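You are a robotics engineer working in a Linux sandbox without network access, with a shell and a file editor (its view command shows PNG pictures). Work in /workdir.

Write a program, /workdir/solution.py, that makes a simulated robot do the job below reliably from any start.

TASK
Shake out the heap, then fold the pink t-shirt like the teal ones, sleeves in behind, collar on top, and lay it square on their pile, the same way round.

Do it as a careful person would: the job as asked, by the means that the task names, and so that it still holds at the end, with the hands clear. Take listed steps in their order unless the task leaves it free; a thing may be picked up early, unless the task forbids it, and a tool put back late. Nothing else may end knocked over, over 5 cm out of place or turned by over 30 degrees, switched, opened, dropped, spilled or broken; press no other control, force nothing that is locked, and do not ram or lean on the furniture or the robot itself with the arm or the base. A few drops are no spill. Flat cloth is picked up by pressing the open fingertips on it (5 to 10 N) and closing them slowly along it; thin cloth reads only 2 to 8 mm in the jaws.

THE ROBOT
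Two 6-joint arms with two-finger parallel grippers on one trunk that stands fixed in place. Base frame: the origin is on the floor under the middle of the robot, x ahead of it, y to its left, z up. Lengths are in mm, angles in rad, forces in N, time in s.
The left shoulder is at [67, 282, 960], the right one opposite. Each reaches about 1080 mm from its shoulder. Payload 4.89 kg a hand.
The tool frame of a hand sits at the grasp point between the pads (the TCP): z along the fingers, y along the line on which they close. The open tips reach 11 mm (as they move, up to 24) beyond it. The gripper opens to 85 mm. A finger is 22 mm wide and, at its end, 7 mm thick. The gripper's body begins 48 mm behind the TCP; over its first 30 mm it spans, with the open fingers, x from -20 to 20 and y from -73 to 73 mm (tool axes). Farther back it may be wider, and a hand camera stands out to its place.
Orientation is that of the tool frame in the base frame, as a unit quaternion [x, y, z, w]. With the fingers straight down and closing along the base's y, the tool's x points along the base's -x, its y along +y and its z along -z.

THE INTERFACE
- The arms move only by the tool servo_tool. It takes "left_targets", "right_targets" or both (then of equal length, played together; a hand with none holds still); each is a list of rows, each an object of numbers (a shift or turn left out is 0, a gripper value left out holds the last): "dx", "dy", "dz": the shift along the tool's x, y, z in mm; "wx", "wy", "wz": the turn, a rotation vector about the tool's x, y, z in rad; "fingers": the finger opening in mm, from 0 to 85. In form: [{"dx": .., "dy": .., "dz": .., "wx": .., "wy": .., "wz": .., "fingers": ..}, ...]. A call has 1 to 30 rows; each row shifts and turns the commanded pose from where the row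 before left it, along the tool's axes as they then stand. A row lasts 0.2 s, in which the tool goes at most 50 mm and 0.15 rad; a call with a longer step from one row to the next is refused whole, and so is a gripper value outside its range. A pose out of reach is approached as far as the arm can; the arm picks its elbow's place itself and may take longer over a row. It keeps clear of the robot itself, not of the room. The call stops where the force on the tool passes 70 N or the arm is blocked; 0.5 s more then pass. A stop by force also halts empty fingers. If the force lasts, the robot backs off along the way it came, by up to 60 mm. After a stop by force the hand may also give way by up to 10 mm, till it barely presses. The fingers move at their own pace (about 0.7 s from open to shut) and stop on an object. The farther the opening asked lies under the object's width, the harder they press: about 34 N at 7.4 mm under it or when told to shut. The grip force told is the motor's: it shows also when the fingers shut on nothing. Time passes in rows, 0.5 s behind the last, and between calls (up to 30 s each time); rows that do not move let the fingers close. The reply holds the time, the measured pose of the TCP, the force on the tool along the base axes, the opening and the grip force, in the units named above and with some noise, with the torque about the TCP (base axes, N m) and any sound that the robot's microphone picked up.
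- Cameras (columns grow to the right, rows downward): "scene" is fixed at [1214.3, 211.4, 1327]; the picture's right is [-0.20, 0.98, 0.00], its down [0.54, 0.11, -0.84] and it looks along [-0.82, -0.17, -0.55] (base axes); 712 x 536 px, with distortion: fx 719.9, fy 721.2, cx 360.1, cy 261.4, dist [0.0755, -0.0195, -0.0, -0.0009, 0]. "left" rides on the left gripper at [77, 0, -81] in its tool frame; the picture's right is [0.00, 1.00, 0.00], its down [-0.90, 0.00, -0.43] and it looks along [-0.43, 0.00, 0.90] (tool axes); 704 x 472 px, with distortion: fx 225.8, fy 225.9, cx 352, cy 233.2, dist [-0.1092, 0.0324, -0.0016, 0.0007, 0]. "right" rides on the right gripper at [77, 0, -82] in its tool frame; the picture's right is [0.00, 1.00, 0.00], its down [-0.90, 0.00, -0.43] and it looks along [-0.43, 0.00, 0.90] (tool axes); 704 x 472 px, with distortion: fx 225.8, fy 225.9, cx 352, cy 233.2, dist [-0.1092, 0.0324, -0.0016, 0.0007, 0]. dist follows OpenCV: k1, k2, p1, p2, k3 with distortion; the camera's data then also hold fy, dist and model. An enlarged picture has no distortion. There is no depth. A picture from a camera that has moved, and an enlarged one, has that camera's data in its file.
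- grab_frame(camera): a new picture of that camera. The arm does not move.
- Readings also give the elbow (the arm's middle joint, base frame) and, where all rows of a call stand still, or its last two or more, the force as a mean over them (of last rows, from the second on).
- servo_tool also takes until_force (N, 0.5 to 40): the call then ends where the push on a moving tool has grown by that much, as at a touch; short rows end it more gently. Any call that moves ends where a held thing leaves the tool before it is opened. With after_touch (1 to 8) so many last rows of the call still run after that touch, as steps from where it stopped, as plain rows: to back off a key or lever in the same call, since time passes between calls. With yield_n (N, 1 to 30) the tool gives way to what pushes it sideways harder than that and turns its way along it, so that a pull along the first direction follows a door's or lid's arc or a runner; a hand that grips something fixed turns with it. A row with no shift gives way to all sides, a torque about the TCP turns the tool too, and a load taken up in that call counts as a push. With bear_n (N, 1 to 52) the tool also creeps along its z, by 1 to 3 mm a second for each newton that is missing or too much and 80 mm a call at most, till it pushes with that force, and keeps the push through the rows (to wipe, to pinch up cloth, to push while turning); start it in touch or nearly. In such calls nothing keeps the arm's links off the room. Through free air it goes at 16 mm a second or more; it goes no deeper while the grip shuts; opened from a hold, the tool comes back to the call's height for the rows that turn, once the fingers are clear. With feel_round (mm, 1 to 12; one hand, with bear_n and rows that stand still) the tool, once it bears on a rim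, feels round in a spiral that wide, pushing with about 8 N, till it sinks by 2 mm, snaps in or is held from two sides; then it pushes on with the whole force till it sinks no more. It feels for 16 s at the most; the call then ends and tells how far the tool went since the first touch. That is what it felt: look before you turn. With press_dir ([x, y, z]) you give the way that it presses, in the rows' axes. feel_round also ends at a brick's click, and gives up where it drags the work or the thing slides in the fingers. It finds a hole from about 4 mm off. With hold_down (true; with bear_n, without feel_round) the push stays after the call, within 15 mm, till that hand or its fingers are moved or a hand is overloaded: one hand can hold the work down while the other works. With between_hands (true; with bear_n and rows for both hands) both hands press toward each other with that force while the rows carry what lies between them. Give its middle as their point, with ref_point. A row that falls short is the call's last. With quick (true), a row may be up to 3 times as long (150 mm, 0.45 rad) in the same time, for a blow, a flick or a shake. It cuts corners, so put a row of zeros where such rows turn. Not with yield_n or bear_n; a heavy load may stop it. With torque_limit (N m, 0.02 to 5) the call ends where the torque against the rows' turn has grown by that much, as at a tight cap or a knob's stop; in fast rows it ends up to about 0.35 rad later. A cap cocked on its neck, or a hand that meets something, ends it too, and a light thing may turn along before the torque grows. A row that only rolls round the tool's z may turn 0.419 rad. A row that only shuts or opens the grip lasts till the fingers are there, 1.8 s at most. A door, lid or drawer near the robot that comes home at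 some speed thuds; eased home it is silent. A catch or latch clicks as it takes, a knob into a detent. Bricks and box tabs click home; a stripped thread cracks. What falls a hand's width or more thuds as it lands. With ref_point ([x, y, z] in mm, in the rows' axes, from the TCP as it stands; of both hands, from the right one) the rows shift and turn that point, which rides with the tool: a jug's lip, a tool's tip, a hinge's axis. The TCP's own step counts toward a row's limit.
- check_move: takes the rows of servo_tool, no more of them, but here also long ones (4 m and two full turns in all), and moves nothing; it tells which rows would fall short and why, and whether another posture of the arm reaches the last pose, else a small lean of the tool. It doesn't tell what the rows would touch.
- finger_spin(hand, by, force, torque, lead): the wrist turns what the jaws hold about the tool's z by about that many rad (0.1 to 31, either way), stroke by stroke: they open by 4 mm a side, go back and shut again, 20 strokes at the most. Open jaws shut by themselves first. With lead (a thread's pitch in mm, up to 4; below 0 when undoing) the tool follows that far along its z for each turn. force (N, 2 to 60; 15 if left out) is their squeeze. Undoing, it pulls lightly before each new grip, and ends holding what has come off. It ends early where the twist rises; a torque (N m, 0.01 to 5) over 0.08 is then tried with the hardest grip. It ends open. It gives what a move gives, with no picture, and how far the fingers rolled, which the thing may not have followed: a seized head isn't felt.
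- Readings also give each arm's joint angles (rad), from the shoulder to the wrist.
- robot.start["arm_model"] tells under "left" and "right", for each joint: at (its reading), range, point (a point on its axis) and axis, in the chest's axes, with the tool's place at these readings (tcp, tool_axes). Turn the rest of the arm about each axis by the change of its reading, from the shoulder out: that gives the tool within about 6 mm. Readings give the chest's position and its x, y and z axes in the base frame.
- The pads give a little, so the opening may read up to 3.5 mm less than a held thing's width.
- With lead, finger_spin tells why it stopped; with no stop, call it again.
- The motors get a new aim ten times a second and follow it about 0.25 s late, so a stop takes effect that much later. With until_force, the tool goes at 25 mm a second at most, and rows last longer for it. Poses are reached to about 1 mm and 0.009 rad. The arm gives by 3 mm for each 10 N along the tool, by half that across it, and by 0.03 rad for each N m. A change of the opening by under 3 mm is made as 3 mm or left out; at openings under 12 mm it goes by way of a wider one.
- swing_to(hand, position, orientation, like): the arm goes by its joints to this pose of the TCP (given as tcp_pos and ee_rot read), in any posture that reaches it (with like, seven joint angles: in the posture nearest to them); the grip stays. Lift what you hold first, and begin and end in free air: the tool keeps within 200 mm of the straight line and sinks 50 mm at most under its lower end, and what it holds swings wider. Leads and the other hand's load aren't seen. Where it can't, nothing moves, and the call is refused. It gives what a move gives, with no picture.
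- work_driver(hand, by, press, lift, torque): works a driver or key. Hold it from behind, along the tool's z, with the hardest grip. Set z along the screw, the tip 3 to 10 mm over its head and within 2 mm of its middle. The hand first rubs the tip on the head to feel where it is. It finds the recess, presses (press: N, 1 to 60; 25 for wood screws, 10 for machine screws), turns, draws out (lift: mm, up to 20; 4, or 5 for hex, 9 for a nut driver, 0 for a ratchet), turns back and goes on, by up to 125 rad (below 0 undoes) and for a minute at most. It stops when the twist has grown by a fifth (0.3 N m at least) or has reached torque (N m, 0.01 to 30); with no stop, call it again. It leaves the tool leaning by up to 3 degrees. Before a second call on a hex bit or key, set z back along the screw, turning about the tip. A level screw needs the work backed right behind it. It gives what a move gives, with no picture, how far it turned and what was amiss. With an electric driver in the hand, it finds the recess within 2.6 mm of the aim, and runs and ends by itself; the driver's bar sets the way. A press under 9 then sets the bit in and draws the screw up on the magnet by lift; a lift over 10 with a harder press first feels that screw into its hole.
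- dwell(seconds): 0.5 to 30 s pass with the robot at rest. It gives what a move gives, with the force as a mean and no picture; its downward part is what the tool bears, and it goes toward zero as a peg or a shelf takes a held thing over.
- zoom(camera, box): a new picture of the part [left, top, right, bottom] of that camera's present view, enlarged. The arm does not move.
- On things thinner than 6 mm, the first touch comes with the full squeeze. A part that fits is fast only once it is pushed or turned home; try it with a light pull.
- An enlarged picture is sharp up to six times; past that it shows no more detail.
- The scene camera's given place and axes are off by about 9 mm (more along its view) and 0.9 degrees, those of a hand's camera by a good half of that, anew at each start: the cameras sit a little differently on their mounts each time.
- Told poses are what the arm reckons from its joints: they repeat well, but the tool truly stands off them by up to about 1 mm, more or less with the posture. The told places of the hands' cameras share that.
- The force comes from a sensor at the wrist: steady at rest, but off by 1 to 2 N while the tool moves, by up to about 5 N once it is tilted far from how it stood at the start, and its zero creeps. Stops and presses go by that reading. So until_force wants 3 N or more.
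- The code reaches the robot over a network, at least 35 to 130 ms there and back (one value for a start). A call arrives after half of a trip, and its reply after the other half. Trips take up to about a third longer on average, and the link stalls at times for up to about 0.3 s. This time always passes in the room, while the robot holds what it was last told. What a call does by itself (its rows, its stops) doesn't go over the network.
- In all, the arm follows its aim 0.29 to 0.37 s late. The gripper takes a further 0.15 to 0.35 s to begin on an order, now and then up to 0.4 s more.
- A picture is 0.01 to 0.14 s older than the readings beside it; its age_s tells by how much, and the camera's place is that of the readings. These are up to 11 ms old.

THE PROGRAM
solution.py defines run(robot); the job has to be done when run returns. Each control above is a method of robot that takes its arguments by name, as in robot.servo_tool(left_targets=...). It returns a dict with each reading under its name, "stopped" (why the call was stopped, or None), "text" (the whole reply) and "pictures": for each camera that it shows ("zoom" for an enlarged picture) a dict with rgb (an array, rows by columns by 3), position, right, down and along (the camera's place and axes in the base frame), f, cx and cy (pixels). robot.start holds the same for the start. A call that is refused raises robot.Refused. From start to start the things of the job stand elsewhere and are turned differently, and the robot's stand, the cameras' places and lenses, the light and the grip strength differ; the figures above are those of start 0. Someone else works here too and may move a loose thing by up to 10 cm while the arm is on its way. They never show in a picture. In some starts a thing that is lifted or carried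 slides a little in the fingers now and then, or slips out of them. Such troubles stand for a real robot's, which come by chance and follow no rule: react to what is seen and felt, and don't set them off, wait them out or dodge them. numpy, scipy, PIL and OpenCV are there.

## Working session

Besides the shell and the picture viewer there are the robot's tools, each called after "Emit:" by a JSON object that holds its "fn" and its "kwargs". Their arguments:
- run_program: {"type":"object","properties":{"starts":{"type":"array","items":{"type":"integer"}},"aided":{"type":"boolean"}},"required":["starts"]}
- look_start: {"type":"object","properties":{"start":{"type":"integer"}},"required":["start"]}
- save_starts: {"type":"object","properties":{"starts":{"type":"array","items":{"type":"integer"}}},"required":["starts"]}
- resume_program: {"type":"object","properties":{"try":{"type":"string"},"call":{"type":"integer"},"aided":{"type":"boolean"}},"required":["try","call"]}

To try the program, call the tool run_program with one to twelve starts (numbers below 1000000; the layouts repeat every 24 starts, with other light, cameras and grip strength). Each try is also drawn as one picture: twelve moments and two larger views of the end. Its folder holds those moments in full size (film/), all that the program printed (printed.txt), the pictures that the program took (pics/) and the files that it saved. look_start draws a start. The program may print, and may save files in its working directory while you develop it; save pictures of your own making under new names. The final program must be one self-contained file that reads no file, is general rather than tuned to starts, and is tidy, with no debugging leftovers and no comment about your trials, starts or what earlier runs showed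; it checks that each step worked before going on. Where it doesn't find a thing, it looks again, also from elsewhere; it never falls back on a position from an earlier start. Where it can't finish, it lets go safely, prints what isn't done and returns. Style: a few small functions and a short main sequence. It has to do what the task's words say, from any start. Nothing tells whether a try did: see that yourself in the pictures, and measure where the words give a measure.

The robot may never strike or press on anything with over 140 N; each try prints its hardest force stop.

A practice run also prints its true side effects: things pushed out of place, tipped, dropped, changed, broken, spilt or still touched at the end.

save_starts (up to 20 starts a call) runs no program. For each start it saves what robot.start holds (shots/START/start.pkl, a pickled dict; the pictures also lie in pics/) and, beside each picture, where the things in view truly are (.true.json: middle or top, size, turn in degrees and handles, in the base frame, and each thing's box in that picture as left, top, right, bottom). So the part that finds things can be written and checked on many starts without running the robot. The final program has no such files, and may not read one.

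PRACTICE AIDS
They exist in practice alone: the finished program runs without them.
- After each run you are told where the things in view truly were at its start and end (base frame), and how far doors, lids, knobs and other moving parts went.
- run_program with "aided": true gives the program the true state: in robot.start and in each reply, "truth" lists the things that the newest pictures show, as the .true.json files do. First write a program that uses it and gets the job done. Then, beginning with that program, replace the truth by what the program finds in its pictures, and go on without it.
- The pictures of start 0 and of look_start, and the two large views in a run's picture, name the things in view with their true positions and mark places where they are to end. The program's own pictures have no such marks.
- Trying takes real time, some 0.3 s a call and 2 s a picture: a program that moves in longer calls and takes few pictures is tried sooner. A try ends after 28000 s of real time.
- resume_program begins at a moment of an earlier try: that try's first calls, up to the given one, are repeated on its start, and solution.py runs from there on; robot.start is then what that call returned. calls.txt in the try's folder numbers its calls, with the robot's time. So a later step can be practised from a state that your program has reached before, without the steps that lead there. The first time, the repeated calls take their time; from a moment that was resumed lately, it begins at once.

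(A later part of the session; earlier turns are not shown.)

```bash
cd /workdir; sed -n 1,330p src/e_steps.py
```

```text
# ---------------------------------------------------------------- the moves of each step
# A shirt's frame has its origin in the middle of the hem and heads for the collar.

TWISTS = (0, 0.3, -0.3, 0.55, -0.55)        # turns of the jaws that let two hands work close together


def between(start, end, shares):
    return [Frame(start.origin + share * (end.origin - start.origin),
                  start.angle + share * wrap(end.angle - start.angle)) for share in shares]


def shaking(job, lane, tips, middle):
    """Lifts the heap by two tips, which end left and right of the lane, and lays it down toward the collar's end."""
    inward = unit(middle - tips)
    held = tips + 31 * inward
    start = Frame(held.mean(0), bearing(across(held[1] - held[0])))
    frames = between(start, Frame(lane.at(20), lane.angle), (0.25, 0.5, 0.75, 1))
    halves = np.linspace(norm(held[0] - held[1]) / 2 + 15, 185, 5)[1:]
    along, aside, heights = np.array([(20, 222, 320), (65, 212, 320), (-25, 212, 310), (115, 212, 160), (270, 212, 25)]).T
    tracks = []
    for side, point, way_in in zip(SIDES, held, inward):
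        places = np.vstack([point, point - 15 * way_in, *(frame.at(0, side * half) for frame, half in zip(frames, halves)),
                            lane.at(along, side * aside)])
        bearings = np.array([frame.angle for frame in frames] + [lane.angle] * 5) - side * np.pi / 2
        bearings = np.r_[[bearing(way_in)] * 2, bearings]
        tracks.append(Track(places, np.r_[0, 120, 190, 250, 300, 320, heights], bearings, crosswise=True))
    return Move(job, tracks, 45, twists=(0, 0.5, -0.5))


def spreading(job, lane, corners):
    """Lifts the shirt by its hem until it hangs, and lays it down from the collar's end of the lane."""
    hem = Frame(corners.mean(0), bearing(across(corners[1] - corners[0])))
    frames = between(hem, Frame(lane.at(400), lane.angle), (0.3, 0.65))
    along, aside, heights = np.array([(400, 125, 440), (400, 155, 440), (465, 140, 415), (450, 140, 365),
                                      (236, 140, 188), (22, 140, 12)]).T
    tracks = []
    for side, corner in zip(SIDES, corners):
        held = on_bare_table(job, corner + np.array([19, -13 * side]) @ hem.axes, hem.axes[0], 51)
        places = np.vstack([held, *(frame.at(0, 125 * side) for frame in frames), lane.at(along, side * aside)])
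        bearings = [frame.angle for frame in (hem, *frames)] + [lane.angle] * 6
        tracks.append(Track(places, np.r_[0, 170, 330, heights], bearings))
    return Move(job, tracks)


def on_bare_table(job, held, inward, lead):
    """Held points, moved inward together until the table is bare for a finger so far outside of each."""
    options = [held + depth * inward for depth in range(0, 90, 3)]
    return max(options, key=lambda option: min(np.min(job.clear(option - lead * inward)), 5))


def turning_in(job, shirt, points, utmost=BODY + 25):
    """Folds points of the shirt's edge, given as along and aside, over the line of the pile's width.

    A fold made by one hand alone runs slantwise: it comes out wider, and the hem's corner swings back.
    """
    tracks, alone = [], len(points) == 1
    for along, aside in points:
        side, along = np.sign(aside), min(along, 0.7 * LENGTH) if alone else along
        half = job.pile_half[1] - np.interp(along, [50, 130, 250], [14, 19, 10] if alone else [10, 8, 6])
        held = on_bare_table(job, shirt.at(along, side * min(abs(aside) - 22, utmost)), -side * shirt.axes[1], 44)
        end = min(2 * half - abs(shirt.of(held)[1]), half - 25)
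        tracks.append(arch(held, shirt.at(along + 12 * (alone and along < 60), side * end), 12))
    return Move(job, tracks)


def drawing(job, patch, shift):
    """Draws the shirt a little way over the table by its leading edge, with both hands if they can."""
    frame = Frame(patch.middle, bearing(shift))
    along, aside = frame.of(patch.outline).T
    for shares in ([0.2, 0.8], [0.5]):
        places = aside.min() + np.array(shares) * np.ptp(aside)
        edge = frame.at([along[np.abs(aside - place) < 6].max() - 22 for place in places], places)
        move = Move(job, [Track(held + np.outer([0, 0.3, 1], shift), np.array([0, 14, 12]), frame.angle + np.pi)
                          for held in on_bare_table(job, edge, -frame.axes[0], 44)])
        if move.possible():
            break
    return move


def halving(job, shirt, shoulders, length):
    """Folds the collar's end over onto the hem by two points of the shoulders' edge."""
    along, aside = np.transpose(shoulders)
    held = on_bare_table(job, shirt.at(along - 29, aside), -shirt.axes[0], 51)
    ends = shirt.at(length - shirt.of(held)[:, 0] - 8, aside - aside.mean() + 4 * np.array(SIDES))
    return Move(job, [arch(start, end, 24) for start, end in zip(held, ends)], thickness=3.0, twists=TWISTS)


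def towing(job, packet, half_length, asides=(0,)):
    """Draws the folded shirt onto the pile by its fold, so that its tail trails in straight."""
    pile, trail, rise = job.pile, 70, job.pile_top - job.table
    start, end = packet.at(half_length - 24 - trail), pile.at(half_length - 225 - trail)
    lead = norm(end - start) / 3
    knots = np.array([start, start + lead * packet.axes[0], end - lead * pile.axes[0], end])
    t = np.linspace(0, 1, 6)[:, None]
    middles = np.hstack([(1 - t) ** 3, 3 * t * (1 - t) ** 2, 3 * t * t * (1 - t), t ** 3]) @ knots
    headings = unit(np.hstack([(1 - t) ** 2, 2 * t * (1 - t), t * t]) @ np.diff(knots, axis=0))
    short, over, twists = (10, [14, 26, 42, 70, 70], (0,)) if len(asides) == 1 else (14, [14, 62, 100, 95, 70], TWISTS)
    ahead = np.array([short, short + 29, 85, 150, 225, 310])
    places = np.vstack([middles + trail * headings, pile.at(half_length - ahead[3::-1])])
    headings = np.vstack([headings, [pile.axes[0]] * 4])
    heights = np.r_[0, np.interp(norm(places[1:] - pile.at(half_length)), ahead, [*(rise + np.array(over)), 35])]
    tracks = [Track(places + aside * across(headings), heights, bearing(-headings)) for aside in asides]
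    return Move(job, tracks, 54, thickness=4.0, twists=twists)


# ---------------------------------------------------------------- where to work

def lack(margin, scale):
    return np.square(np.minimum(margin, 0) / scale)


def strain(job, lanes, along, aside):
    """Rough cost of having the two hands on either side of lanes."""
    radii = np.array([[job.rig.arm[hand].distance(lanes.at(along, side * aside)) for hand, side in zip(HANDS, sides)]
                      for sides in (SIDES, SIDES[::-1])])
    return (lack(850 - radii, 100) + lack(990 - radii, 15) + lack(radii - 400, 70)).sum(1).min(0)


def best_lane(job, angles, rough, exact):
    """The best lane: for each bearing the best place by a rough cost, and among these by the cost of the moves."""
    steps = np.arange(-800, 801, 10)
    origins = job.pile.at(*np.meshgrid(steps, steps))
    origins = origins[job.clear(origins) > -60]
    options = []
    for angle in angles:
        costs = rough(Frame(origins, angle))
        options.append((costs.min(), Frame(origins[costs.argmin()], angle)))
    best = np.inf, None
    for cost, lane in sorted(options, key=lambda option: option[0]):
        if cost + 1 < best[0]:
            best = min(best, (cost + 0.4 * exact(lane), lane), key=lambda option: option[0])
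    return best[1]


def folding_lane(job):
    """Where to fold the shirt: on the bare table, in reach of both hands, and heading for the pile."""
    def rough(lanes):
        cost = 2 * strain(job, lanes, LENGTH - 20, 68) + strain(job, lanes, 22, 140)
        for side in SIDES:
            sleeve = lanes.at(0.75 * LENGTH, side * SLEEVE)
            cost += lack(940 - job.reach(lanes.at(0.6 * LENGTH, side * BODY)), 15)
            cost += lack(job.clear(lanes.at(0, side * BODY)) + 5, 10)
            cost += lack(job.clear(lanes.at(45, side * BODY)) - 30, 15)
            cost += lack(job.clear(lanes.at(LENGTH - 50, side * BODY)) - 20, 15)
            cost += lack(job.clear(lanes.at(LENGTH, side * 75)) - 25, 12)
            cost += lack(job.on_table(sleeve) + 15, 12) + lack(job.off_board(sleeve) - 10, 15)
        tow = job.pile.at(-195) - lanes.at(100)
        bends = np.square(wrap(bearing(tow) - lanes.angle)) + np.square(wrap(bearing(tow) - job.pile.angle))
        return cost + 6 * bends + lack(norm(tow) - 150, 50) + norm(tow) / 1000

    def exact(lane):
        cost = spreading(job, lane, lane.at(75, np.array([140, -140]))).cost
        cost += 2 * halving(job, lane, [(LENGTH - 18, 66 * side) for side in SIDES], LENGTH).cost
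        for side in SIDES:
            cost += min(turning_in(job, lane, [(35, side * BODY), (0.75 * LENGTH, side * (SLEEVE - 20))]).cost, 8)
        return cost + towing(job, Frame(lane.at(LENGTH / 4), lane.angle), LENGTH / 4).cost

    return best_lane(job, job.pile.angle + np.radians(np.arange(-70, 71, 10)), rough, exact)


def shaking_lane(job, lane, tips, middle):
    """Where to shake the shirt out and lay it down, so that it can be taken on by its hem."""
    def rough(lanes):
        cost = strain(job, lanes, 0, 215) + strain(job, lanes, 270, 215) + strain(job, lanes, 75, 140)
        for side in SIDES:
            sleeve = lanes.at(280, side * SLEEVE)
            cost += lack(job.clear(lanes.at(30, side * 140)) - 20, 12) + lack(job.clear(lanes.at(300, side * BODY)), 15)
            cost += lack(job.on_table(sleeve) + 20, 40) + lack(job.off_board(sleeve) - 10, 15)
        return cost + wrap(lanes.angle - lane.angle) ** 2 + norm(lanes.origin - lane.origin) / 500

    def exact(first):
        return shaking(job, first, tips, middle).cost + spreading(job, lane, first.at(75, np.array([140, -140]))).cost

    return best_lane(job, lane.angle + np.radians(np.arange(-90, 91, 15)), rough, exact)


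# ---------------------------------------------------------------- the steps

def alignment(values):
    """How closely values cluster."""
    return np.exp(-np.square((values[:, None] - values) / 6)).sum()


class Shape:
    """The measures of a shirt that lies lengthwise at about a given bearing."""

    def __init__(self, patch, angle):
        frames = [Frame((0, 0), angle + turn) for turn in np.radians(np.arange(-30, 30.1, 0.5))]
        frame = max(frames, key=lambda frame: alignment(frame.of(patch.outline[::3])[:, 1]))
        along, aside = frame.of(patch.outline).T
        flanks = np.percentile(aside[np.abs(along - along.min() - 85) < 60], [25, 75])
        hem = np.median(along[(np.abs(aside - flanks.mean()) < 70) & (along < midway(along))])
        self.patch, self.frame = patch, Frame(frame.at(hem, flanks.mean()), frame.angle)
        self.along, self.aside = self.frame.of(patch.outline).T
        self.length, self.width = self.along.max(), np.ptp(flanks)
        filled = np.mean(self.frame.of(patch.points)[:, 0] < 90) * patch.area / (90 * self.width)
        self.open_hem = filled > 0.85 and abs(self.width - 2 * BODY) < 45
        shares = self.length / LENGTH, self.width / (2 * BODY), patch.area / (self.length * self.width)
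        self.flat = self.open_hem and min(shares) > 0.9

    def corners(self, backward):
        """The points that stick out most to the left and right, and by a given share toward the hem."""
        return self.patch.outline[[np.argmax(side * self.aside - backward * self.along) for side in SIDES]]


def attempts(count, step, *arguments):
    """Runs a step, and again if it meets with trouble."""
    for _ in range(count - 1):
        with contextlib.suppress(Trouble):
            return step(*arguments)
    return step(*arguments)


def farthest(job, heap):
    """The two points of a heap's edge that lie farthest apart, in reach and on the bare table; the left one first."""
    margins = np.minimum(job.clear(heap.outline), 960 - job.reach(heap.outline))
    edge = heap.outline[margins >= min(0, np.median(margins))]
    distances = norm(edge[:, None] - edge)
    tips = edge[list(np.unravel_index(distances.argmax(), distances.shape))]
    return tips[np.argsort(-job.pile.of(tips)[:, 1])]


def shake_out(job, lane, tips, middle):
    """Hangs the shirt from two tips, shakes it and lays it down. Returns the lane that it lies in."""
    first = shaking_lane(job, lane, tips, middle)
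    move = shaking(job, first, tips, middle)
    move.pinch()
    move.carry(1, 6, step=45)
    move.stretch(6, 8)
    move.shake(7)
    move.carry(9, step=45)
    move.release()
    job.shirt = first.at(170)
    return first


def spread(job, lane, corners):
    move = spreading(job, lane, corners)
    move.pinch()
    move.carry(1, 4, step=45)
    move.stretch(4, 4)
    move.carry(5, step=40)
    move.release()
    job.shirt = lane.at(LENGTH / 2)
    return lane


def open_out(job, lane):
    """Shakes the shirt out and spreads it until it lies in the lane, flat and face down."""
    lying = None
    for _ in range(8):
        patch = job.look_at_shirt()
        shape = lying and Shape(patch, lying.angle)
        away = patch.middle - lane.at(LENGTH / 2)
        with contextlib.suppress(Trouble):
            try:
                if not (shape and shape.open_hem):
                    lying = shake_out(job, lane, farthest(job, patch), patch.middle)
                elif not shape.flat or norm(away) > 40:
                    lying = spread(job, lane, shape.corners(1.5))
                elif patch.shows_print:
                    lying = shake_out(job, lane, shape.corners(0)[::-1], patch.middle)
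                else:
                    return shape
            except OutOfReach:
                drawing(job, patch, -80 * unit(away + 60 * unit(patch.middle))).do()
    raise Trouble("the shirt is not shaken out flat")


def collar(shirt, patch):
    along = shirt.of(patch.outline)[:, 0]
    return midway(patch.outline[along > along.max() - 20])


def sticking_out(job, shirt, patch, side):
    """The hem's corner and the cuff on one side, as far as they are not folded in."""
    along, out = (shirt.of(patch.outline) * [1, side]).T
    parts = [(along > low) & (along < high) & (out > job.pile_half[1] + 25) for low, high in ((25, 50), (200, np.inf))]
    return [(midway(along[part & (out > out[part].max() - 12)]), side * out[part].max())
            for part in parts if part.any()]


def bulge(shirt, patch):
    """The point of a strip that lies farthest from its middle line."""
    along, aside = shirt.of(patch.outline).T
    widest = aside[np.abs(aside).argmax()]
    return max(np.median(along[np.abs(aside - widest) < 4]), 30), widest


def side_fold(job, shirt, patch, points):
    """The next move for the points of one side: all at once, or the first alone, or else the shirt drawn nearer."""
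    for chosen, utmost in itertools.product((points, points[:1]), (BODY + 25, BODY, BODY - 15)):
        move = turning_in(job, shirt, chosen, utmost)
        if move.possible():
            return move
    return drawing(job, patch, -60 * np.sign(points[0][1]) * shirt.axes[1])


def fold_sides(job, shape):
    """Turns both sides in, sleeves and all, until the shirt is a strip as wide as the pile."""
    shirt = shape.frame
    sides = sorted(SIDES, key=lambda side: sum(arm.distance(shirt.at(LENGTH / 2, side * BODY))
                                               for arm in job.rig.arm.values()))
    for _ in range(9):
        before = shape.patch
        first, second = (sticking_out(job, shirt, before, side) for side in sides)
        with contextlib.suppress(Trouble):
            side_fold(job, shirt, before, first or second or [bulge(shirt, before)]).do()
        shape = Shape(job.look_at_shirt(4.0), shirt.angle)
        shift = collar(shirt, shape.patch) - collar(shirt, before)
        if norm(shift) > 35:
            shirt = Frame(shirt.origin + shift, shirt.angle)
        if np.ptp(shape.aside) < 2 * job.pile_half[1] + 20:
            return shape
    if np.ptp(shape.aside) > 2 * job.pile_half[1] + 35:
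        raise Trouble("the sleeves are not folded in")
    return shape


def fold_in_half(job, strip):
    """Folds the collar over onto the hem. Returns when the print has come to the top."""
    for _ in range(3):
        chest = strip.aside[(strip.along > strip.length - 90) & (strip.along < strip.length - 45)]
        places = midway(chest) + np.array(SIDES) * (np.ptp(chest) / 2 - 22)
        shoulders = [(strip.along[np.abs(strip.aside - place) < 6].max(), place) for place in places]
        with contextlib.suppress(Trouble):
            halving(job, strip.frame, shoulders, strip.length).do()
            job.shirt = strip.frame.at(strip.length / 4)
```

```bash
cd /workdir; sed -n '331,$p' src/e_steps.py; cat src/z_dbg.py dev/build.sh dev/ed.py
```

```text
        patch = job.look_at_shirt(8.0)
        if patch.shows_print and np.abs(patch.box(strip.frame.angle)[1] - job.pile_half).max() < 40:
            return
        strip = Shape(patch, strip.frame.angle)
        if strip.length < 0.85 * LENGTH:
            break
    raise Trouble("the shirt is not folded to the pile's size")


def fold(job, lane):
    fold_in_half(job, fold_sides(job, open_out(job, lane)))


def lay_on_pile(job, lane):
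    job.look_at_pile(job.pile.origin)
    packet, half = job.look_at_shirt(8.0).box(lane.angle)
    move = towing(job, packet, half[0], (58, -58))
    if move.cost > 20:
        move = towing(job, packet, half[0])
    move.do()
    job.shirt = job.pile.origin


def smooth(job):
    """Spreads two fingers on the shirt to draw out the crease down its middle."""
    rig, hand = job.rig, min(HANDS, key=lambda hand: job.rig.arm[hand].distance(job.pile.origin))
    for along in V["at"]:
        above = rig.arm[hand].upright(job.pile.at(along), job.table + HOVER)
        above[3] += wrap(2 * (job.pile.angle - above[3])) / 2
        job.send(hand, above, job.shirt, fingers=V["op"][0])
        rig.go({hand: [moved(above, up=job.pile_top - 8 - above[2])]}, step=10, until_force=4)
        rig.go({hand: [moved(rig.pose[hand], up=-2.5)]})
        rig.go({hand: [moved(rig.pose[hand], up=-V["down"])]}, fingers=V["op"][1])
        rig.go({hand: [above]})


def check_pile(job):
    shirt = job.look(job.pile.origin, "pink", job.pile_top + 10)
    local = job.pile.of(shirt.outline)
    if not shirt.shows_print or np.abs(np.abs([local.min(0), local.max(0)]) - job.pile_half).max() > 25:
        raise Trouble("the shirt does not lie square on the pile")


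def run(robot):
    job = Job(robot)
    try:
        job.explore()
        lane = folding_lane(job)
        attempts(2, fold, job, lane)
        attempts(3, lay_on_pile, job, lane)
        smooth(job)
        check_pile(job)
    except (Trouble, robot.Refused) as trouble:
        job.let_go()
        print("Not done:", trouble)


# ======== debugging wrapper
import time as _t, os as _os, pickle as _pk, traceback as _tb
DEFAULT=dict(at=(30,-20),op=(30,75),down=0)
B=dict(op=(50,85),down=3); C=dict(op=(36,85),down=4,at=(5,))
VARIANTS={k:dict(DEFAULT,**v) for k,v in {1107:B,1109:B,1115:B,1122:B,1111:C,1117:C,1123:C,1126:C}.items()}
_log=open('log.txt','w')
def LOG(*a): _log.write(' '.join(map(str,a))+'\n'); _log.flush()
class Spy:
    def __init__(s,robot): s._r=robot; s.start=robot.start; s.Refused=robot.Refused; s.n=0
    def __getattr__(s,name):
        def f(**kw):
            t=_t.time(); r=getattr(s._r,name)(**kw); s.n+=1
            if name=='servo_tool':
                hs=[h for h in('left','right') if h+'_targets' in kw]
                LOG(s.n,'t',r['clock'],'dt%.0f'%(_t.time()-t),'rows',len(kw[hs[0]+'_targets']),*[f"{h[0]}:{r[h+'_tcp_pos']} F{r[h+'_ft_force']} w{r[h+'_gripper_width']} g{r[h+'_finger_force']}" for h in hs],(r['stopped'] or '')[:150],*[l[:200] for l in r['text'].split('\n') if l.split(':')[0] not in r and 'joints allow' not in l and not l.startswith('stopped')])
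            else: LOG(s.n,name,kw)
            return r
        return f
def _wrap(owner,name,after=None,before=None):
    get,put=(owner.__getitem__,owner.__setitem__) if isinstance(owner,dict) else (lambda n:getattr(owner,n),lambda n,v:setattr(owner,n,v))
    old=get(name)
    def new(*a,**k):
        if before: before(*a,**k)
        try: r=old(*a,**k)
        except Trouble as e: LOG('TROUBLE in',name,':',e); raise
        if after: after(r,*a,**k)
        return r
    put(name,new)
_S={'tag':'start'}
def _pic(r,job,hand,wide=False):
    q=dict(r); q['rgb']=cv2.imencode('.png',r['rgb'])[1]; _pk.dump(q,open(f'p{job.robot.n:03d}_{"wide" if wide else "zoom"}.pkl','wb'))
def _looked(r,job,place,colour,height):
    LOG('LOOK',_S['tag'] if colour=='pink' else 'pile',job.robot.n,'at',*np.int32(midway(r.outline) if height<job.table+30 else job.pile.origin if job.pile else place),int(height)-2,'%.3f'%((_S['lane'].angle if 'lane' in _S and height<job.table+30 else job.pile.angle if job.pile else np.pi/2)-np.pi/2),'area',int(r.area),'print',len(r.print),job.eye)
_wrap(Job,'picture',_pic); _wrap(Job,'look',_looked)
_wrap(Job,'search',lambda r,*a:LOG('search',r))
_wrap(Job,'calibrate',lambda r,job,hand,*a:LOG('shift',hand,np.round(job.camera_shift[hand],1)))
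_wrap(Job,'feel',lambda r,*a,**k:LOG('felt %.1f'%r))
_wrap(Job,'look_at_pile',lambda r,job,p:LOG('PILE',np.round(job.pile.origin,1),'%.1f'%np.degrees(job.pile.angle),np.round(2*job.pile_half)))
_wrap(Job,'explore',lambda r,job:LOG('RIM',np.int32(job.rim).tolist()))
_wrap(Job,'travel')
_wrap(Move,'pinch',before=lambda m:LOG('MOVE cost %.1f'%m.cost,[(h[0],np.int32(w[2,:2]).tolist(),np.int32(w[-2,:2]).tolist(),'lean%.1f'%norm(w[2,4:]),'twist%.2f'%(wrap(2*(w[2,3]-t.bearings[0]+(0 if t.crosswise else np.pi/2)))/2)) for (h,w),t in zip(m.ways.items(),m.tracks)]))
_wrap(Move,'carry'); _wrap(Move,'stretch',lambda r,m,*a:LOG('span %.0f'%norm(m.rig.pose['left'][:2]-m.rig.pose['right'][:2])))
_G=globals()
_wrap(_G,'route',lambda r,*a:len(r)>2 and LOG('route legs',len(r)-1))
_wrap(_G,'shaking_lane',lambda r,job,*a:(_S.update(first=r),LOG('FIRST',np.int32(r.origin),'rel %.0f'%np.degrees(r.angle-job.pile.angle))))
_wrap(_G,'folding_lane',lambda r,job:(_S.update(lane=r),LOG('LANE',np.int32(r.origin),'%.0f'%np.degrees(r.angle),'rel %.0f'%np.degrees(r.angle-job.pile.angle))))
_wrap(Shape,'__init__',lambda r,s,*a:LOG('measure',np.int32(s.frame.origin),'%.1f'%np.degrees(s.frame.angle),'L %.0f W %.0f all %.0f'%(s.length,s.width,np.ptp(s.aside)),'open'*bool(s.open_hem),'flat'*bool(s.flat)))
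def _dist(r,job): LOG('DISTURBED' if r else 'undisturbed')
def _gl(r,job): _S.setdefault('gl',[]).append(r); g=_S['gl'][-2:]; ch=g[0].masks['wood']&r.masks['pink']|g[0].masks['pink']&r.masks['wood']; LOG('glance pink',int(r.masks['pink'].sum()*9),'changed',int(r.shrunk(ch&(job.on_table(r.places)>0)&(np.minimum(g[0].hsv[...,2],r.hsv[...,2])>120),6).sum()*9))
_wrap(Job,'glance',_gl); _wrap(Job,'disturbed',_dist)
for _n in('open_out','fold','check_pile'): _wrap(_G,_n)
for _n,_tag in dict(shake_out='laid',spread='flat',fold_sides='strip',fold_in_half='half').items():
    _wrap(_G,_n,before=lambda *a,_n=_n,_tag=_tag,**k:(LOG('STEP',_n),_S.update(tag=_tag)))
_wrap(_G,'lay_on_pile',lambda *a,**k:_S.update(tag='placed'),lambda *a,**k:(LOG('STEP lay_on_pile'),_S.update(tag='again')))
_wrap(_G,'smooth',before=lambda job:(job.look(job.pile.origin,'pink',job.pile_top+10),_S.update(tag='smooth')))
_run=run
V={}
def run(robot):
    k=int(_os.getcwd().split('start')[-1].split('_')[0]); V.update(VARIANTS.get(k,DEFAULT)); LOG('variant',*[f'{a}={b}' for a,b in V.items() if b!=DEFAULT[a]])
    try: _run(Spy(robot))
    except Exception: LOG(_tb.format_exc()); raise
    LOG('END')
cd /workdir/src; cat a_core.py b_plan.py c_see.py d_job.py e_steps.py > ../solution.py
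[ "$1" = clean ] || cat z_dbg.py >> ../solution.py
def sub(f,a,b):
    f='/workdir/src/'+f; s=open(f).read(); assert s.count(a)==1,(f,s.count(a),a); open(f,'w').write(s.replace(a,b))
def cut(f,a,b,new):
    f='/workdir/src/'+f; s=open(f).read(); i=s.index(a); j=s.index(b,i) if b else len(s); open(f,'w').write(s[:i]+new+s[j:])
```

```bash
cd /workdir; ls; ls runs 2>/dev/null | tail -30; cat dev/looks.py; cat /tmp/t3.py; cat dev/score.py
```

```text
__pycache__
dev
pics
runs
shots
solution.py
src
src_014
src_015
src_016
src_017
start0
016_start985
016_start986
016_start987
016_start992
016_start995
017_start1032
017_start1035
017_start1040
017_start1043
017_start1050
017_start1054
017_start1059
017_start1064
017_start1067
017_start1074
017_start1078
017_start1083
018_start1040
019_start1105
019_start1107
019_start1108
019_start1109
019_start1111
019_start1112
019_start1115
019_start1117
019_start1118
019_start1122
019_start1123
019_start1126
import sys,re; sys.path.insert(0,'/workdir/dev')
from cam import *
def view(p,c,z,turn,half=270,res=2.):
    s=np.arange(half,-half,-res); A,B=np.meshgrid(s,s,indexing='ij'); ca,sa=np.cos(turn),np.sin(turn)
    u,v=project(p,np.stack([c[0]+A*ca-B*sa,c[1]+A*sa+B*ca,np.full(A.shape,z)],-1))
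    return cv2.remap(p['rgb'],u.astype('f4'),v.astype('f4'),cv2.INTER_AREA)
def looks(d):
    out=[]
    for l in open(d+'/log.txt'):
        if l.startswith('LOOK'):
            t=l.split(); f=glob.glob(f'{d}/p{int(t[2]):03d}_*.pkl')
            if f: out.append((t[1],pk(f[0]),(float(t[4]),float(t[5])),float(t[6]),float(t[7])))
    return out
def var(d):
    v=[l for l in open(d+'/log.txt') if l.startswith('variant')]
    return v[0].strip()[8:] if v else ''
def runs(n): return sorted(glob.glob(f'/workdir/runs/{int(n):03d}_*'),key=lambda s:int(re.findall(r'start(\d+)',s)[0]))
if __name__=='__main__':
    import argparse; A=argparse.ArgumentParser(); A.add_argument('n'); A.add_argument('sel',nargs='*',type=int); A.add_argument('-t',default=''); A.add_argument('-r',type=float,default=2.); A.add_argument('-c',type=int,default=0); A.add_argument('-H',type=int,default=270); A=A.parse_args(); rows=[]
    for i,d in enumerate(runs(A.n)):
        if A.sel and i not in A.sel: continue
        r=[]
        for tag,p,c,z,turn in looks(d):
            if A.t and tag not in A.t.split(','): continue
            r.append(label(view(p,c,z+2,turn,A.H,A.r),tag+(' '+d.split('start')[1]+' '+var(d) if not r else '')))
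        if r: rows.append(r)
    if A.c: grid([im for r in rows for im in r],A.c)
    else:
        m=max(map(len,rows)); grid([im for r in rows for im in r+[rows[0][0]*0]*(m-len(r))],m)
import sys; sys.argv=sys.argv[:1]
exec(open('/workdir/dev/score.py').read())
from scipy import ndimage
for n in('015','017','019'):
  for d in runs(n):
    LK=looks(d); job=job_of(d); o=d[-10:]
    for tag,col,z in(('pile','teal',775),('half','pink',748),('placed','pink',799),('smooth','pink',799)):
        c=[x for x in LK if x[0]==tag]
        if not c: continue
        _,p,c,_,turn=c[-1]; v=TopView(p,c,z)
        if col=='pink': v.confine(job.on_table(v.places))
        P=Patch(v,col); b,h=P.box(turn+np.pi/2)
        if tag=='pile': b,h=P.folded_box()
        q=b.of(P.print)[:,1]; o+=f' | {tag} {np.ptp(q):.0f} sd {q.std():.1f}'
        if tag!='pile':
            al,asd=b.of(P.outline).T; t=[]
            for s in(1,-1):
                prof=np.array([(s*asd)[np.abs(al-a)<2].max() for a in np.arange(-h[0]+22,h[0]-32,3)]); t.append(int(ndimage.white_tophat(prof,27,mode='nearest').max()))
            o+=f' tip {t}'
    print(o)
"""final silhouette in the frame of the (start) top teal"""
import sys,re,pickle; sys.path.insert(0,'/workdir/dev')
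from stats import *
G={}; exec(''.join(open('/workdir/src/'+f).read() for f in('a_core.py','b_plan.py','c_see.py')),G); globals().update({k:v for k,v in G.items() if k in('TopView','Patch','Frame','wrap','midway','bearing','norm')})
L=pickle.load(open('/workdir/dev/layouts.pkl','rb'))
def shape(P,ang):
    b,h=P.box(ang); q=b.of(P.points); 
    # protrusion: beyond the line where the width of the silhouette falls under 40 %
    pro=[]
    for ax in(0,1):
        for s in(1,-1):
            x=s*q[:,ax]; hist,e=np.histogram(x,np.arange(-150,151,3)); pro.append(x.max()-e[1:][hist>0.35*hist.max()].max())
    return b,h,P.area/(4*h.prod()),pro
for n in sys.argv[1:]:
  for d in runs(n):
    s=int(d.split('start')[1].split('_')[0]); top=L[s%24]['things']['folded teal t-shirt']; T=Frame(top['centre'][:2],np.radians(top['yaw']-90)); out=f'{s} L{s%24:<2d}'
    LK=looks(d)
    for want,z in(('half',750),('placed',800)):
        c=[x for x in LK if x[0]==want]
        if not c: continue
        tag,p,c,_,turn=c[-1]; v=TopView(p,c,z); v.confine(job_of(d).on_table(v.places)); P=Patch(v,'pink'); b,h,fill,pro=shape(P,turn+np.pi/2)
        out+=f' | {want} {2*h[0]:.0f}x{2*h[1]:.0f} fill {fill:.2f} out {max(pro):2.0f} print {np.ptp(b.of(P.print)[:,1]) if len(P.print) else 0:3.0f}'
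        if want=='placed':
            q=T.of(P.outline); e=[-q[:,0].min()-99.5,q[:,0].max()-99.5,-q[:,1].min()-90,q[:,1].max()-90]
            out+=' turn %4.1f edges collar %3.0f fold %3.0f far %3.0f near %3.0f'%(np.degrees(wrap(b.angle-T.angle)),*e)
    print(out,var(d))
```

```bash
cd /workdir; export OMP_NUM_THREADS=1; python dev/looks.py 19 -t half,smooth -r 1.0 -H 140 -c 6; python dev/score.py 19
```

```text
1105 L1  | half 189x173 fill 0.94 out  4 print 119 | placed 197x161 fill 0.97 out  2 print 105 turn  4.8 edges collar   3 fold  -1 far  -5 near  -4 
1107 L3  | half 194x209 fill 0.85 out 14 print 127 | placed 199x200 fill 0.87 out  6 print 114 turn  2.8 edges collar  -4 fold   5 far   7 near  13 op=(50, 85) down=3
1108 L4  | half 197x187 fill 0.92 out  4 print 126 | placed 206x173 fill 0.95 out  4 print  99 turn  2.0 edges collar   2 fold   8 far  -9 near   1 
1109 L5  | half 192x181 fill 0.91 out  9 print 124 | placed 190x172 fill 0.92 out  5 print 120 turn -1.2 edges collar -11 fold   4 far  -9 near   1 op=(50, 85) down=3
1111 L7  | half 189x180 fill 0.91 out 12 print 118 | placed 193x180 fill 0.89 out 15 print 112 turn -0.8 edges collar  -7 fold   1 far   1 near  -0 at=(5,) op=(36, 85) down=4
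1112 L8  | half 202x196 fill 0.86 out 14 print 126 | placed 209x188 fill 0.90 out  7 print 114 turn -0.7 edges collar   0 fold   9 far   3 near   6 
1115 L11 | half 195x177 fill 0.92 out  7 print 118 | placed 193x178 fill 0.92 out  2 print 106 turn  4.8 edges collar  -0 fold   6 far   3 near  -4 op=(50, 85) down=3
1117 L13 | half 185x180 fill 0.96 out  3 print 124 | placed 193x168 fill 0.95 out  3 print 115 turn -7.3 edges collar  -4 fold   9 far -12 near  12 at=(5,) op=(36, 85) down=4
1118 L14 | half 181x171 fill 0.89 out  8 print 114 | placed 185x174 fill 0.91 out 12 print 115 turn  2.2 edges collar -10 fold  -2 far  -3 near  -4 
1122 L18 | half 198x205 fill 0.90 out  6 print 118 | placed 188x226 fill 0.85 out 17 print 114 turn  0.4 edges collar -15 fold   5 far  11 near  34 op=(50, 85) down=3
1123 L19 at=(5,) op=(36, 85) down=4
1126 L22 | half 186x172 fill 0.89 out  8 print 123 | placed 193x167 fill 0.90 out  5 print 120 turn -3.3 edges collar  -4 fold  -2 far -15 near   8 at=(5,) op=(36, 85) down=4
```

View /tmp/m.png

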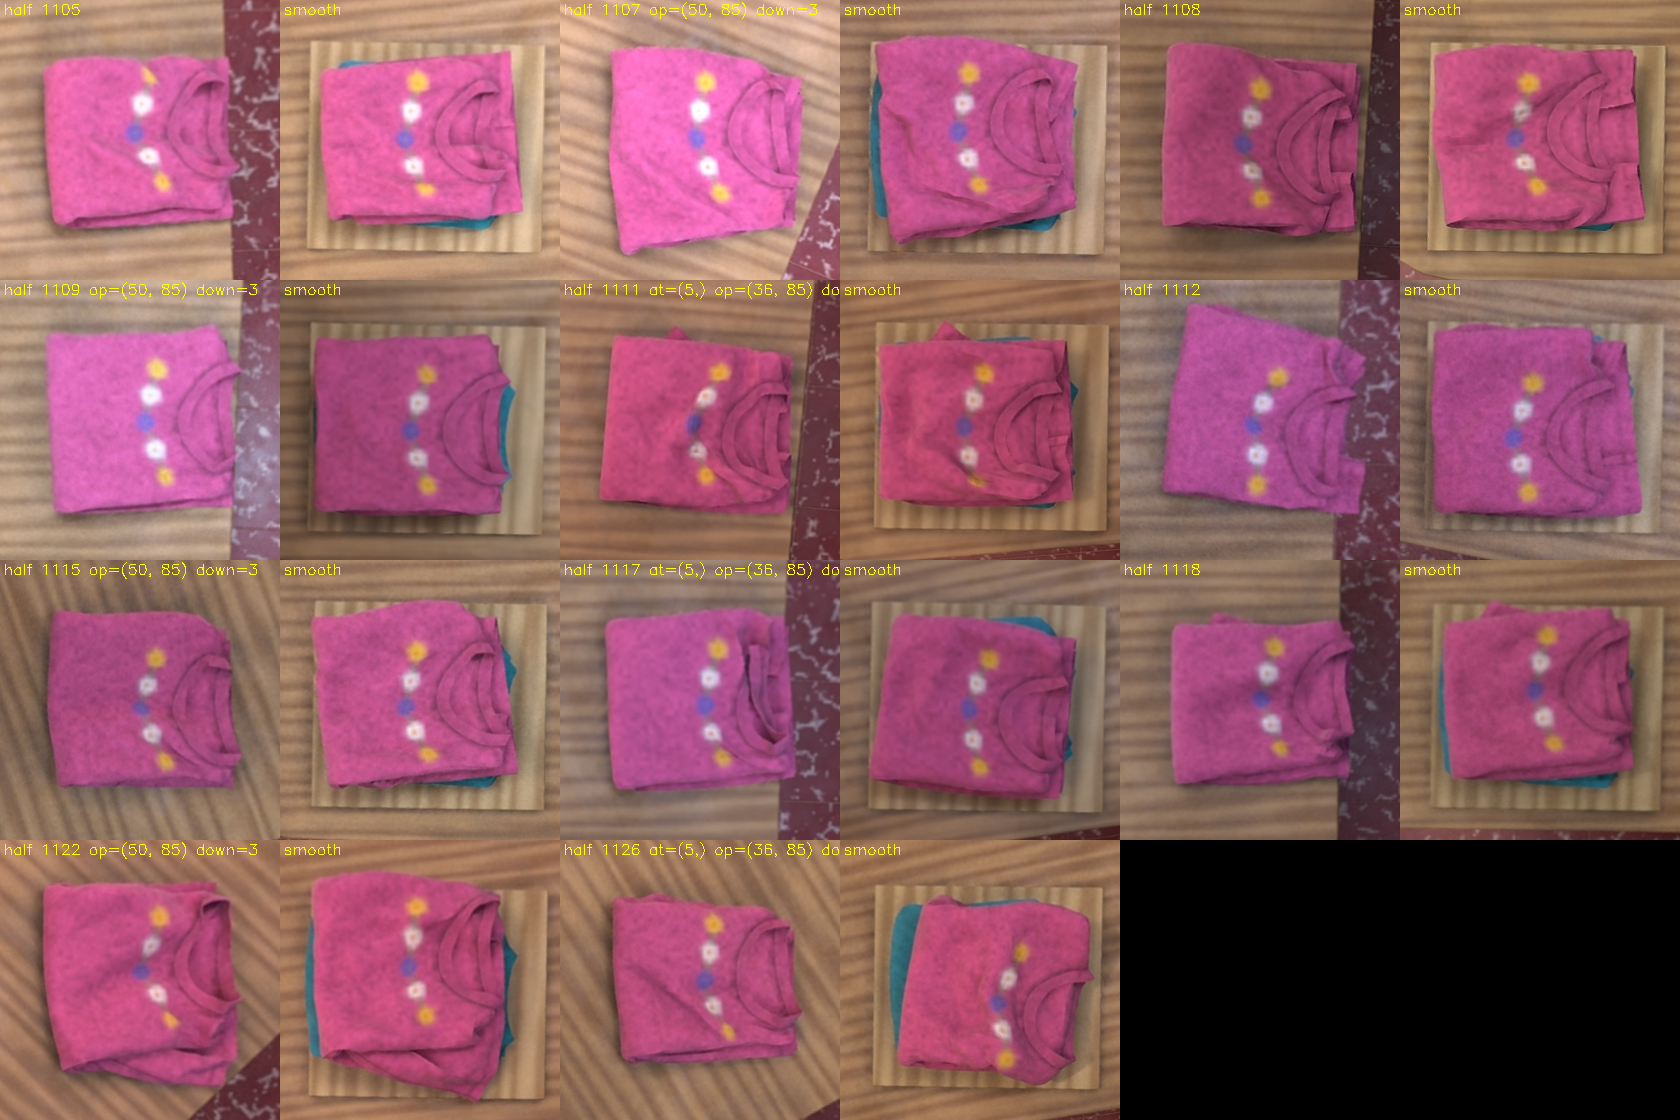

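```bash
cd /workdir; export OMP_NUM_THREADS=1; python dev/looks.py 19 4 8 11 5 -t flat,strip,half -r 1.7 -H 260
```

```text
(no output)
```

View /tmp/m.png

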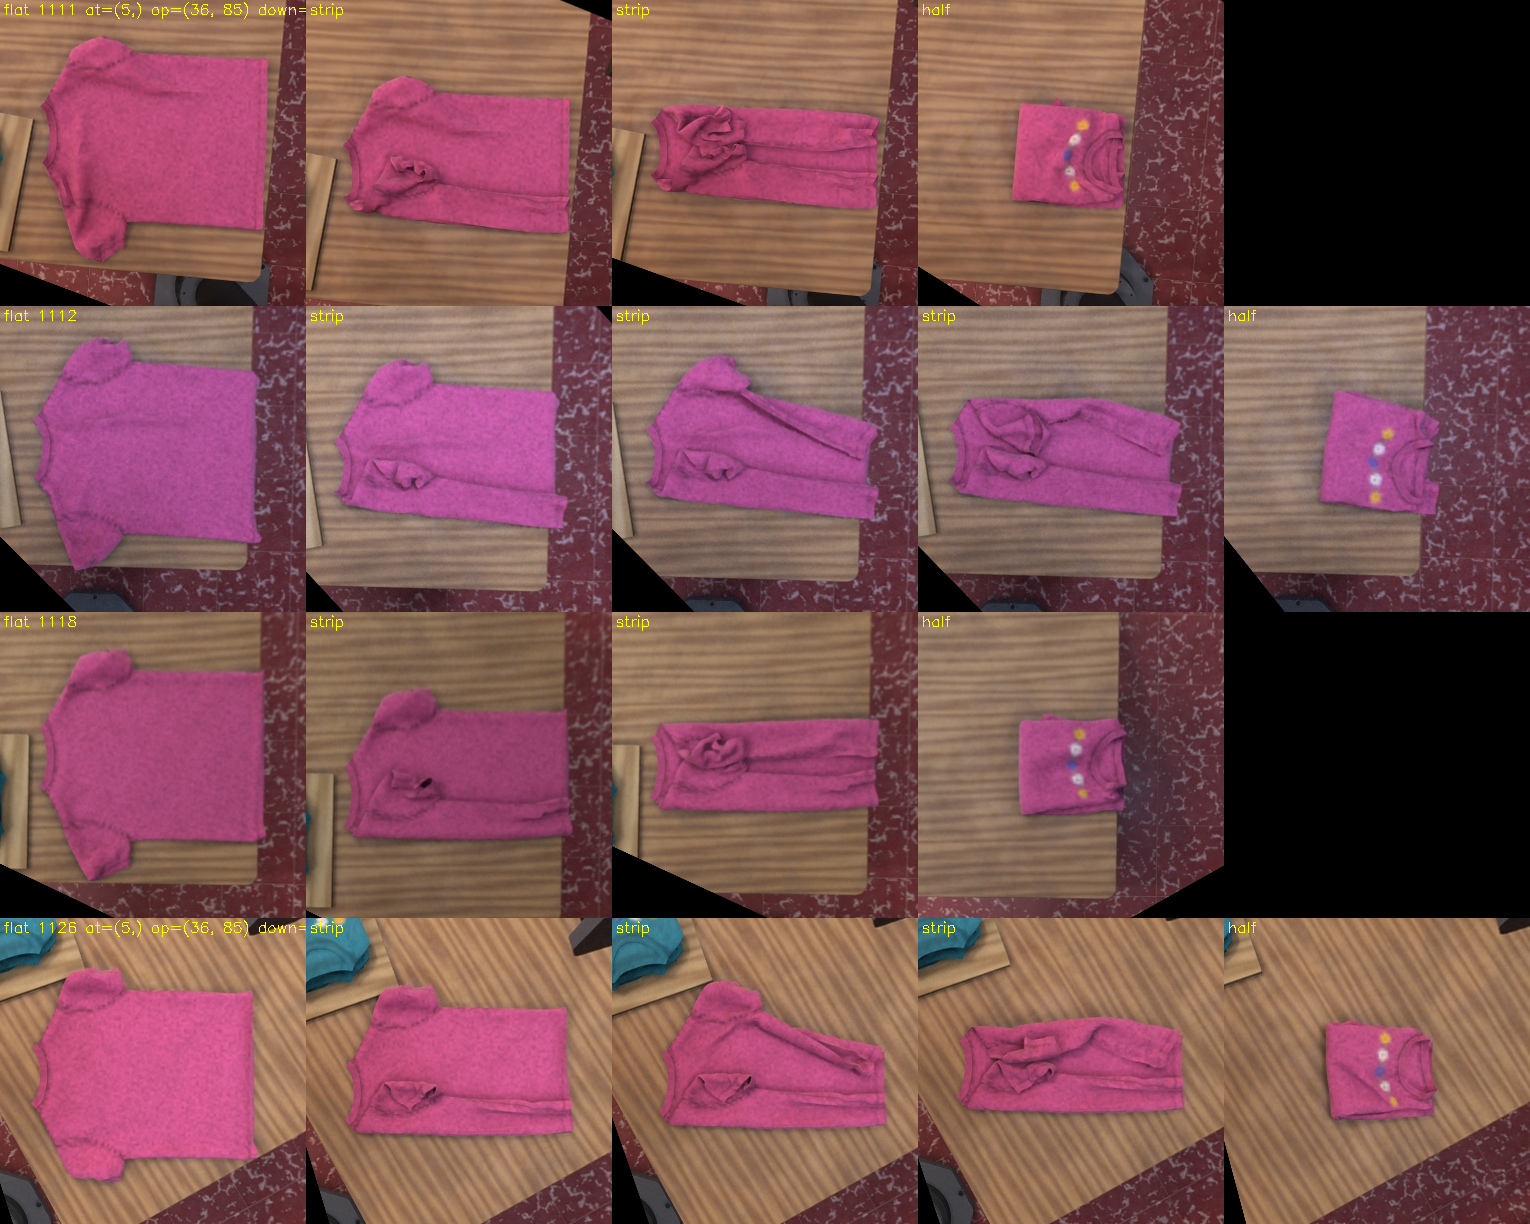

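```bash
cd /workdir; cat dev/stats.py; ls dev; grep -v "^[0-9]" runs/019_start1111/log.txt | cut -c1-220; grep -v "^[0-9]" runs/019_start1123/log.txt | cut -c1-200 | head -50; head -5 runs/019_start1111/calls.txt; tail -3 runs/019_start1111/calls.txt
```

```text
"""shape numbers of every look"""
import sys,pickle; sys.path.insert(0,'/workdir/dev')
from looks import *
G={'V':{}}; exec(''.join(open('/workdir/src/'+f).read() for f in('a_core.py','b_plan.py','c_see.py','d_job.py','e_steps.py')),G); globals().update({k:v for k,v in G.items() if k in('TopView','Patch','Frame','wrap','midway','bearing','norm','Shape','Job')})
def job_of(d):
    j=Job.__new__(Job); 
    for l in open(d+'/log.txt'):
        if l.startswith('RIM'): j.rim=np.array(eval(l[4:]),float)
        if l.startswith('FIRST'): j.rel=np.radians(float(l.split()[-1]))
        if l.startswith('PILE') and not hasattr(j,'pa'): j.pa=np.radians(float(l.split(']')[1].split()[0]))
    return j
if __name__=='__main__':
  for n in sys.argv[1:]:
    for d in runs(n):
        j=job_of(d); out=d.split('start')[1]
        for tag,p,c,z,turn in looks(d):
            if tag not in('laid','flat','strip','half'): continue
            v=TopView(p,c,z+2); v.confine(j.on_table(v.places)); P=Patch(v,'pink'); a=j.pa+j.rel if tag=='laid' else turn+np.pi/2
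            if tag=='half':
                b,h=P.box(a); out+=f' |half {2*h[0]:.0f}x{2*h[1]:.0f} f{P.area/4/h.prod():.2f} p{len(P.print)}'; continue
            S=Shape(P,a); f,L,h=S.frame,S.length,S.width/2; q=f.of(P.points); fill=((q[:,0]>0)&(q[:,0]<90)).sum()*2.25/(180*h)
            out+=f' |{tag} L{L:.0f} W{2*h:.0f} all{np.ptp(q[:,1]):.0f} f{fill:.2f} A{P.area/1000:.0f}'+(f' p{len(P.print)}' if len(P.print) else '')
        print(out)
build.sh
cam.py
core.py
dbg.py
e1.py
e2.py
e3.py
e4.py
e5.py
e6.py
e7.py
ed.py
ends.py
ex.py
ex2.py
fake.py
foldfit.py
frames.py
jumps.py
landing.py
lanes.py
last.py
lay_old_dont_run.py
layouts.pkl
lib0.py
looks.py
mk.py
mock.py
mont.py
outl.py
overlay.py
pairs.py
pile_test.py
pinches.py
plan.py
score.py
see.py
shift.py
stats.py
tp.py
variant at=(5,) op=(36, 85) down=4
search (760, array([414.14869177, 280.26738992]), array([389.45767442, 660.78139535]))
shift left [-2.8  4.1]
felt 786.7
felt 740.1
LOOK pile 19 at 385 661 770 0.000 area 30870 print 547 left
PILE [385.3 657.9] 85.3 [196. 179.]
shift right [ 4.3 -5.1]
LOOK start 26 at 421 271 738 -0.081 area 24687 print 0 left
RIM [[929, 301], [915, 647], [885, 803], [876, 830], [867, 851], [852, 881], [843, 890], [834, 893], [822, 896], [342, 896], [321, 893], [303, 887], [288, 881], [279, 875], [270, 866], [255, 848], [252, 842], [246, 827],
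LANE [490 107] 95 rel 10
LOOK start 29 at 420 271 740 0.093 area 26523 print 0 left
glance pink 28350 changed 0
STEP shake_out
FIRST [490 107] rel 10
MOVE cost 0.7 [('r', [341, 221], [254, 356], 'lean0.2', 'twist0.00'), ('l', [492, 300], [676, 396], 'lean0.0', 'twist0.00')]
glance pink 22716 changed 0
undisturbed
span 414
LOOK laid 44 at 467 280 740 0.093 area 82755 print 538 left
glance pink 69093 changed 22590
measure [469 146] 91.3 L 266 W 290 all 457 open 
STEP spread
MOVE cost 3.1 [('r', [344, 165], [349, 116], 'lean0.0', 'twist0.00'), ('l', [596, 173], [628, 142], 'lean0.0', 'twist-0.00')]
glance pink 49833 changed 0
undisturbed
span 285
LOOK flat 58 at 446 304 740 0.093 area 112302 print 0 left
glance pink 97353 changed 16542
measure [478 115] 91.8 L 385 W 289 all 381 open flat
STEP fold_sides
MOVE cost 1.8 [('r', [353, 148], [442, 151], 'lean0.2', 'twist0.00'), ('l', [294, 386], [477, 392], 'lean0.6', 'twist0.35')]
glance pink 98442 changed 0
undisturbed
LOOK strip 70 at 513 304 742 0.093 area 83529 print 0 left
glance pink 70893 changed 20403
measure [503 115] 89.3 L 386 W 228 all 244  
MOVE cost 0.0 [('r', [599, 157], [512, 154], 'lean0.0', 'twist0.00'), ('l', [613, 402], [490, 398], 'lean0.0', 'twist0.00')]
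glance pink 47745 changed 0
undisturbed
LOOK strip 82 at 471 304 742 0.093 area 59089 print 0 left
glance pink 59319 changed 6345
measure [473 114] 91.3 L 387 W 163 all 165  
STEP fold_in_half
MOVE cost 3.8 [('r', [410, 455], [414, 150], 'lean0.4', 'twist0.30'), ('l', [520, 456], [531, 153], 'lean0.2', 'twist0.00')]
route legs 2
glance pink 61866 changed 0
undisturbed
LOOK half 94 at 478 205 746 0.093 area 31095 print 434 left
glance pink 30375 changed 23796
STEP lay_on_pile
LOOK pile 97 at 385 657 770 -0.081 area 30867 print 543 left
PILE [385.  658.1] 85.2 [197. 178.]
LOOK again 99 at 478 205 746 0.093 area 31119 print 424 left
glance pink 30402 changed 0
MOVE cost 0.2 [('l', [477, 276], [392, 742], 'lean0.0', 'twist0.00')]
glance pink 30330 changed 0
undisturbed
LOOK placed 111 at 385 658 794 -0.083 area 31365 print 429 left
LOOK smooth 118 at 385 658 794 -0.083 area 31662 print 422 left
END
variant at=(5,) op=(36, 85) down=4
search (760, array([591.31603774,  75.08490566]), array([610.82989691, 461.52835052]))
shift left [0.3 2.5]
felt 788.7
felt 739.7
LOOK pile 17 at 605 461 772 0.000 area 30388 print 554 left
PILE [603.8 458.9] 83.1 [193. 178.]
shift right [0.8 4.1]
LOOK start 24 at 598 70 737 -0.121 area 26561 print 6 right
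RIM [[1127, 68], [1124, 501], [1121, 528], [1118, 549], [1112, 579], [1103, 615], [1085, 669], [1076, 687], [1070, 693], [1061, 696], [1010, 699], [1007, 699], [533, 696], [515, 693], [506, 690], [488
LANE [687 -95] 93 rel 10
LOOK start 27 at 597 70 739 0.054 area 27186 print 0 right
glance pink 27072 changed 0
STEP shake_out
FIRST [ 666 -102] rel 10
MOVE cost 1.2 [('r', [528, 6], [440, 155], 'lean0.0', 'twist0.00'), ('l', [669, 108], [863, 178], 'lean0.0', 'twist0.00')]
glance pink 22275 changed 0
undisturbed
span 426
LOOK laid 42 at 635 74 739 0.054 area 80712 print 545 left
glance pink 42651 changed 7380
measure [644 -53] 93.6 L 259 W 290 all 437 open 
STEP spread
MOVE cost 1.3 [('r', [521, -40], [546, -80], 'lean0.0', 'twist0.00'), ('l', [767, -20], [826, -65], 'lean0.0', 'twist0.00')]
glance pink 42723 changed 0
undisturbed
span 274
LOOK flat 56 at 639 68 739 0.054 area 109296 print 0 left
glance pink 56187 changed 2421
measure [ 647 -107] 89.1 L 367 W 286 all 396 open flat
STEP spread
MOVE cost 1.3 [('r', [527, -43], [546, -80], 'lean0.0', 'twist0.00'), ('l', [771, -43], [826, -65], 'lean0.0', 'twist0.00')]
glance pink 53496 changed 0
undisturbed
span 269
LOOK flat 70 at 671 65 739 0.054 area 100696 print 0 left
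glance pink 43092 changed 5976
measure [694 -97] 96.1 L 336 W 291 all 388 open 
STEP spread
MOVE cost 1.5 [('r', [560, -41], [546, -80], 'lean0.2', 'twist0.00'), ('l', [827, -44], [826, -65], 'lean0.2', 'twist0.00')]
glance pink 41985 changed 0
undisturbed
span 284
LOOK flat 84 at 654 49 739 0.054 area 96871 print 0 left
glance pink 46431 changed 2133
measure [ 682 -108] 98.6 L 321 W 291 all 388 open 
STEP spread
MOVE cost 1.5 [('r', [555, -41], [546, -80], 'lean0.2', 'twist-0.00'), ('l', [817, -45], [826, -65], 'lean0.2', 'twist-0.00')]
glance pink 44838 changed 0
undisturbed
1 1.6 s servo_tool
2 1.7 s grab_frame
3 1.9 s grab_frame
4 6.3 s servo_tool
5 6.4 s zoom
116 194.0 s servo_tool
117 196.0 s servo_tool
118 196.1 s zoom
```

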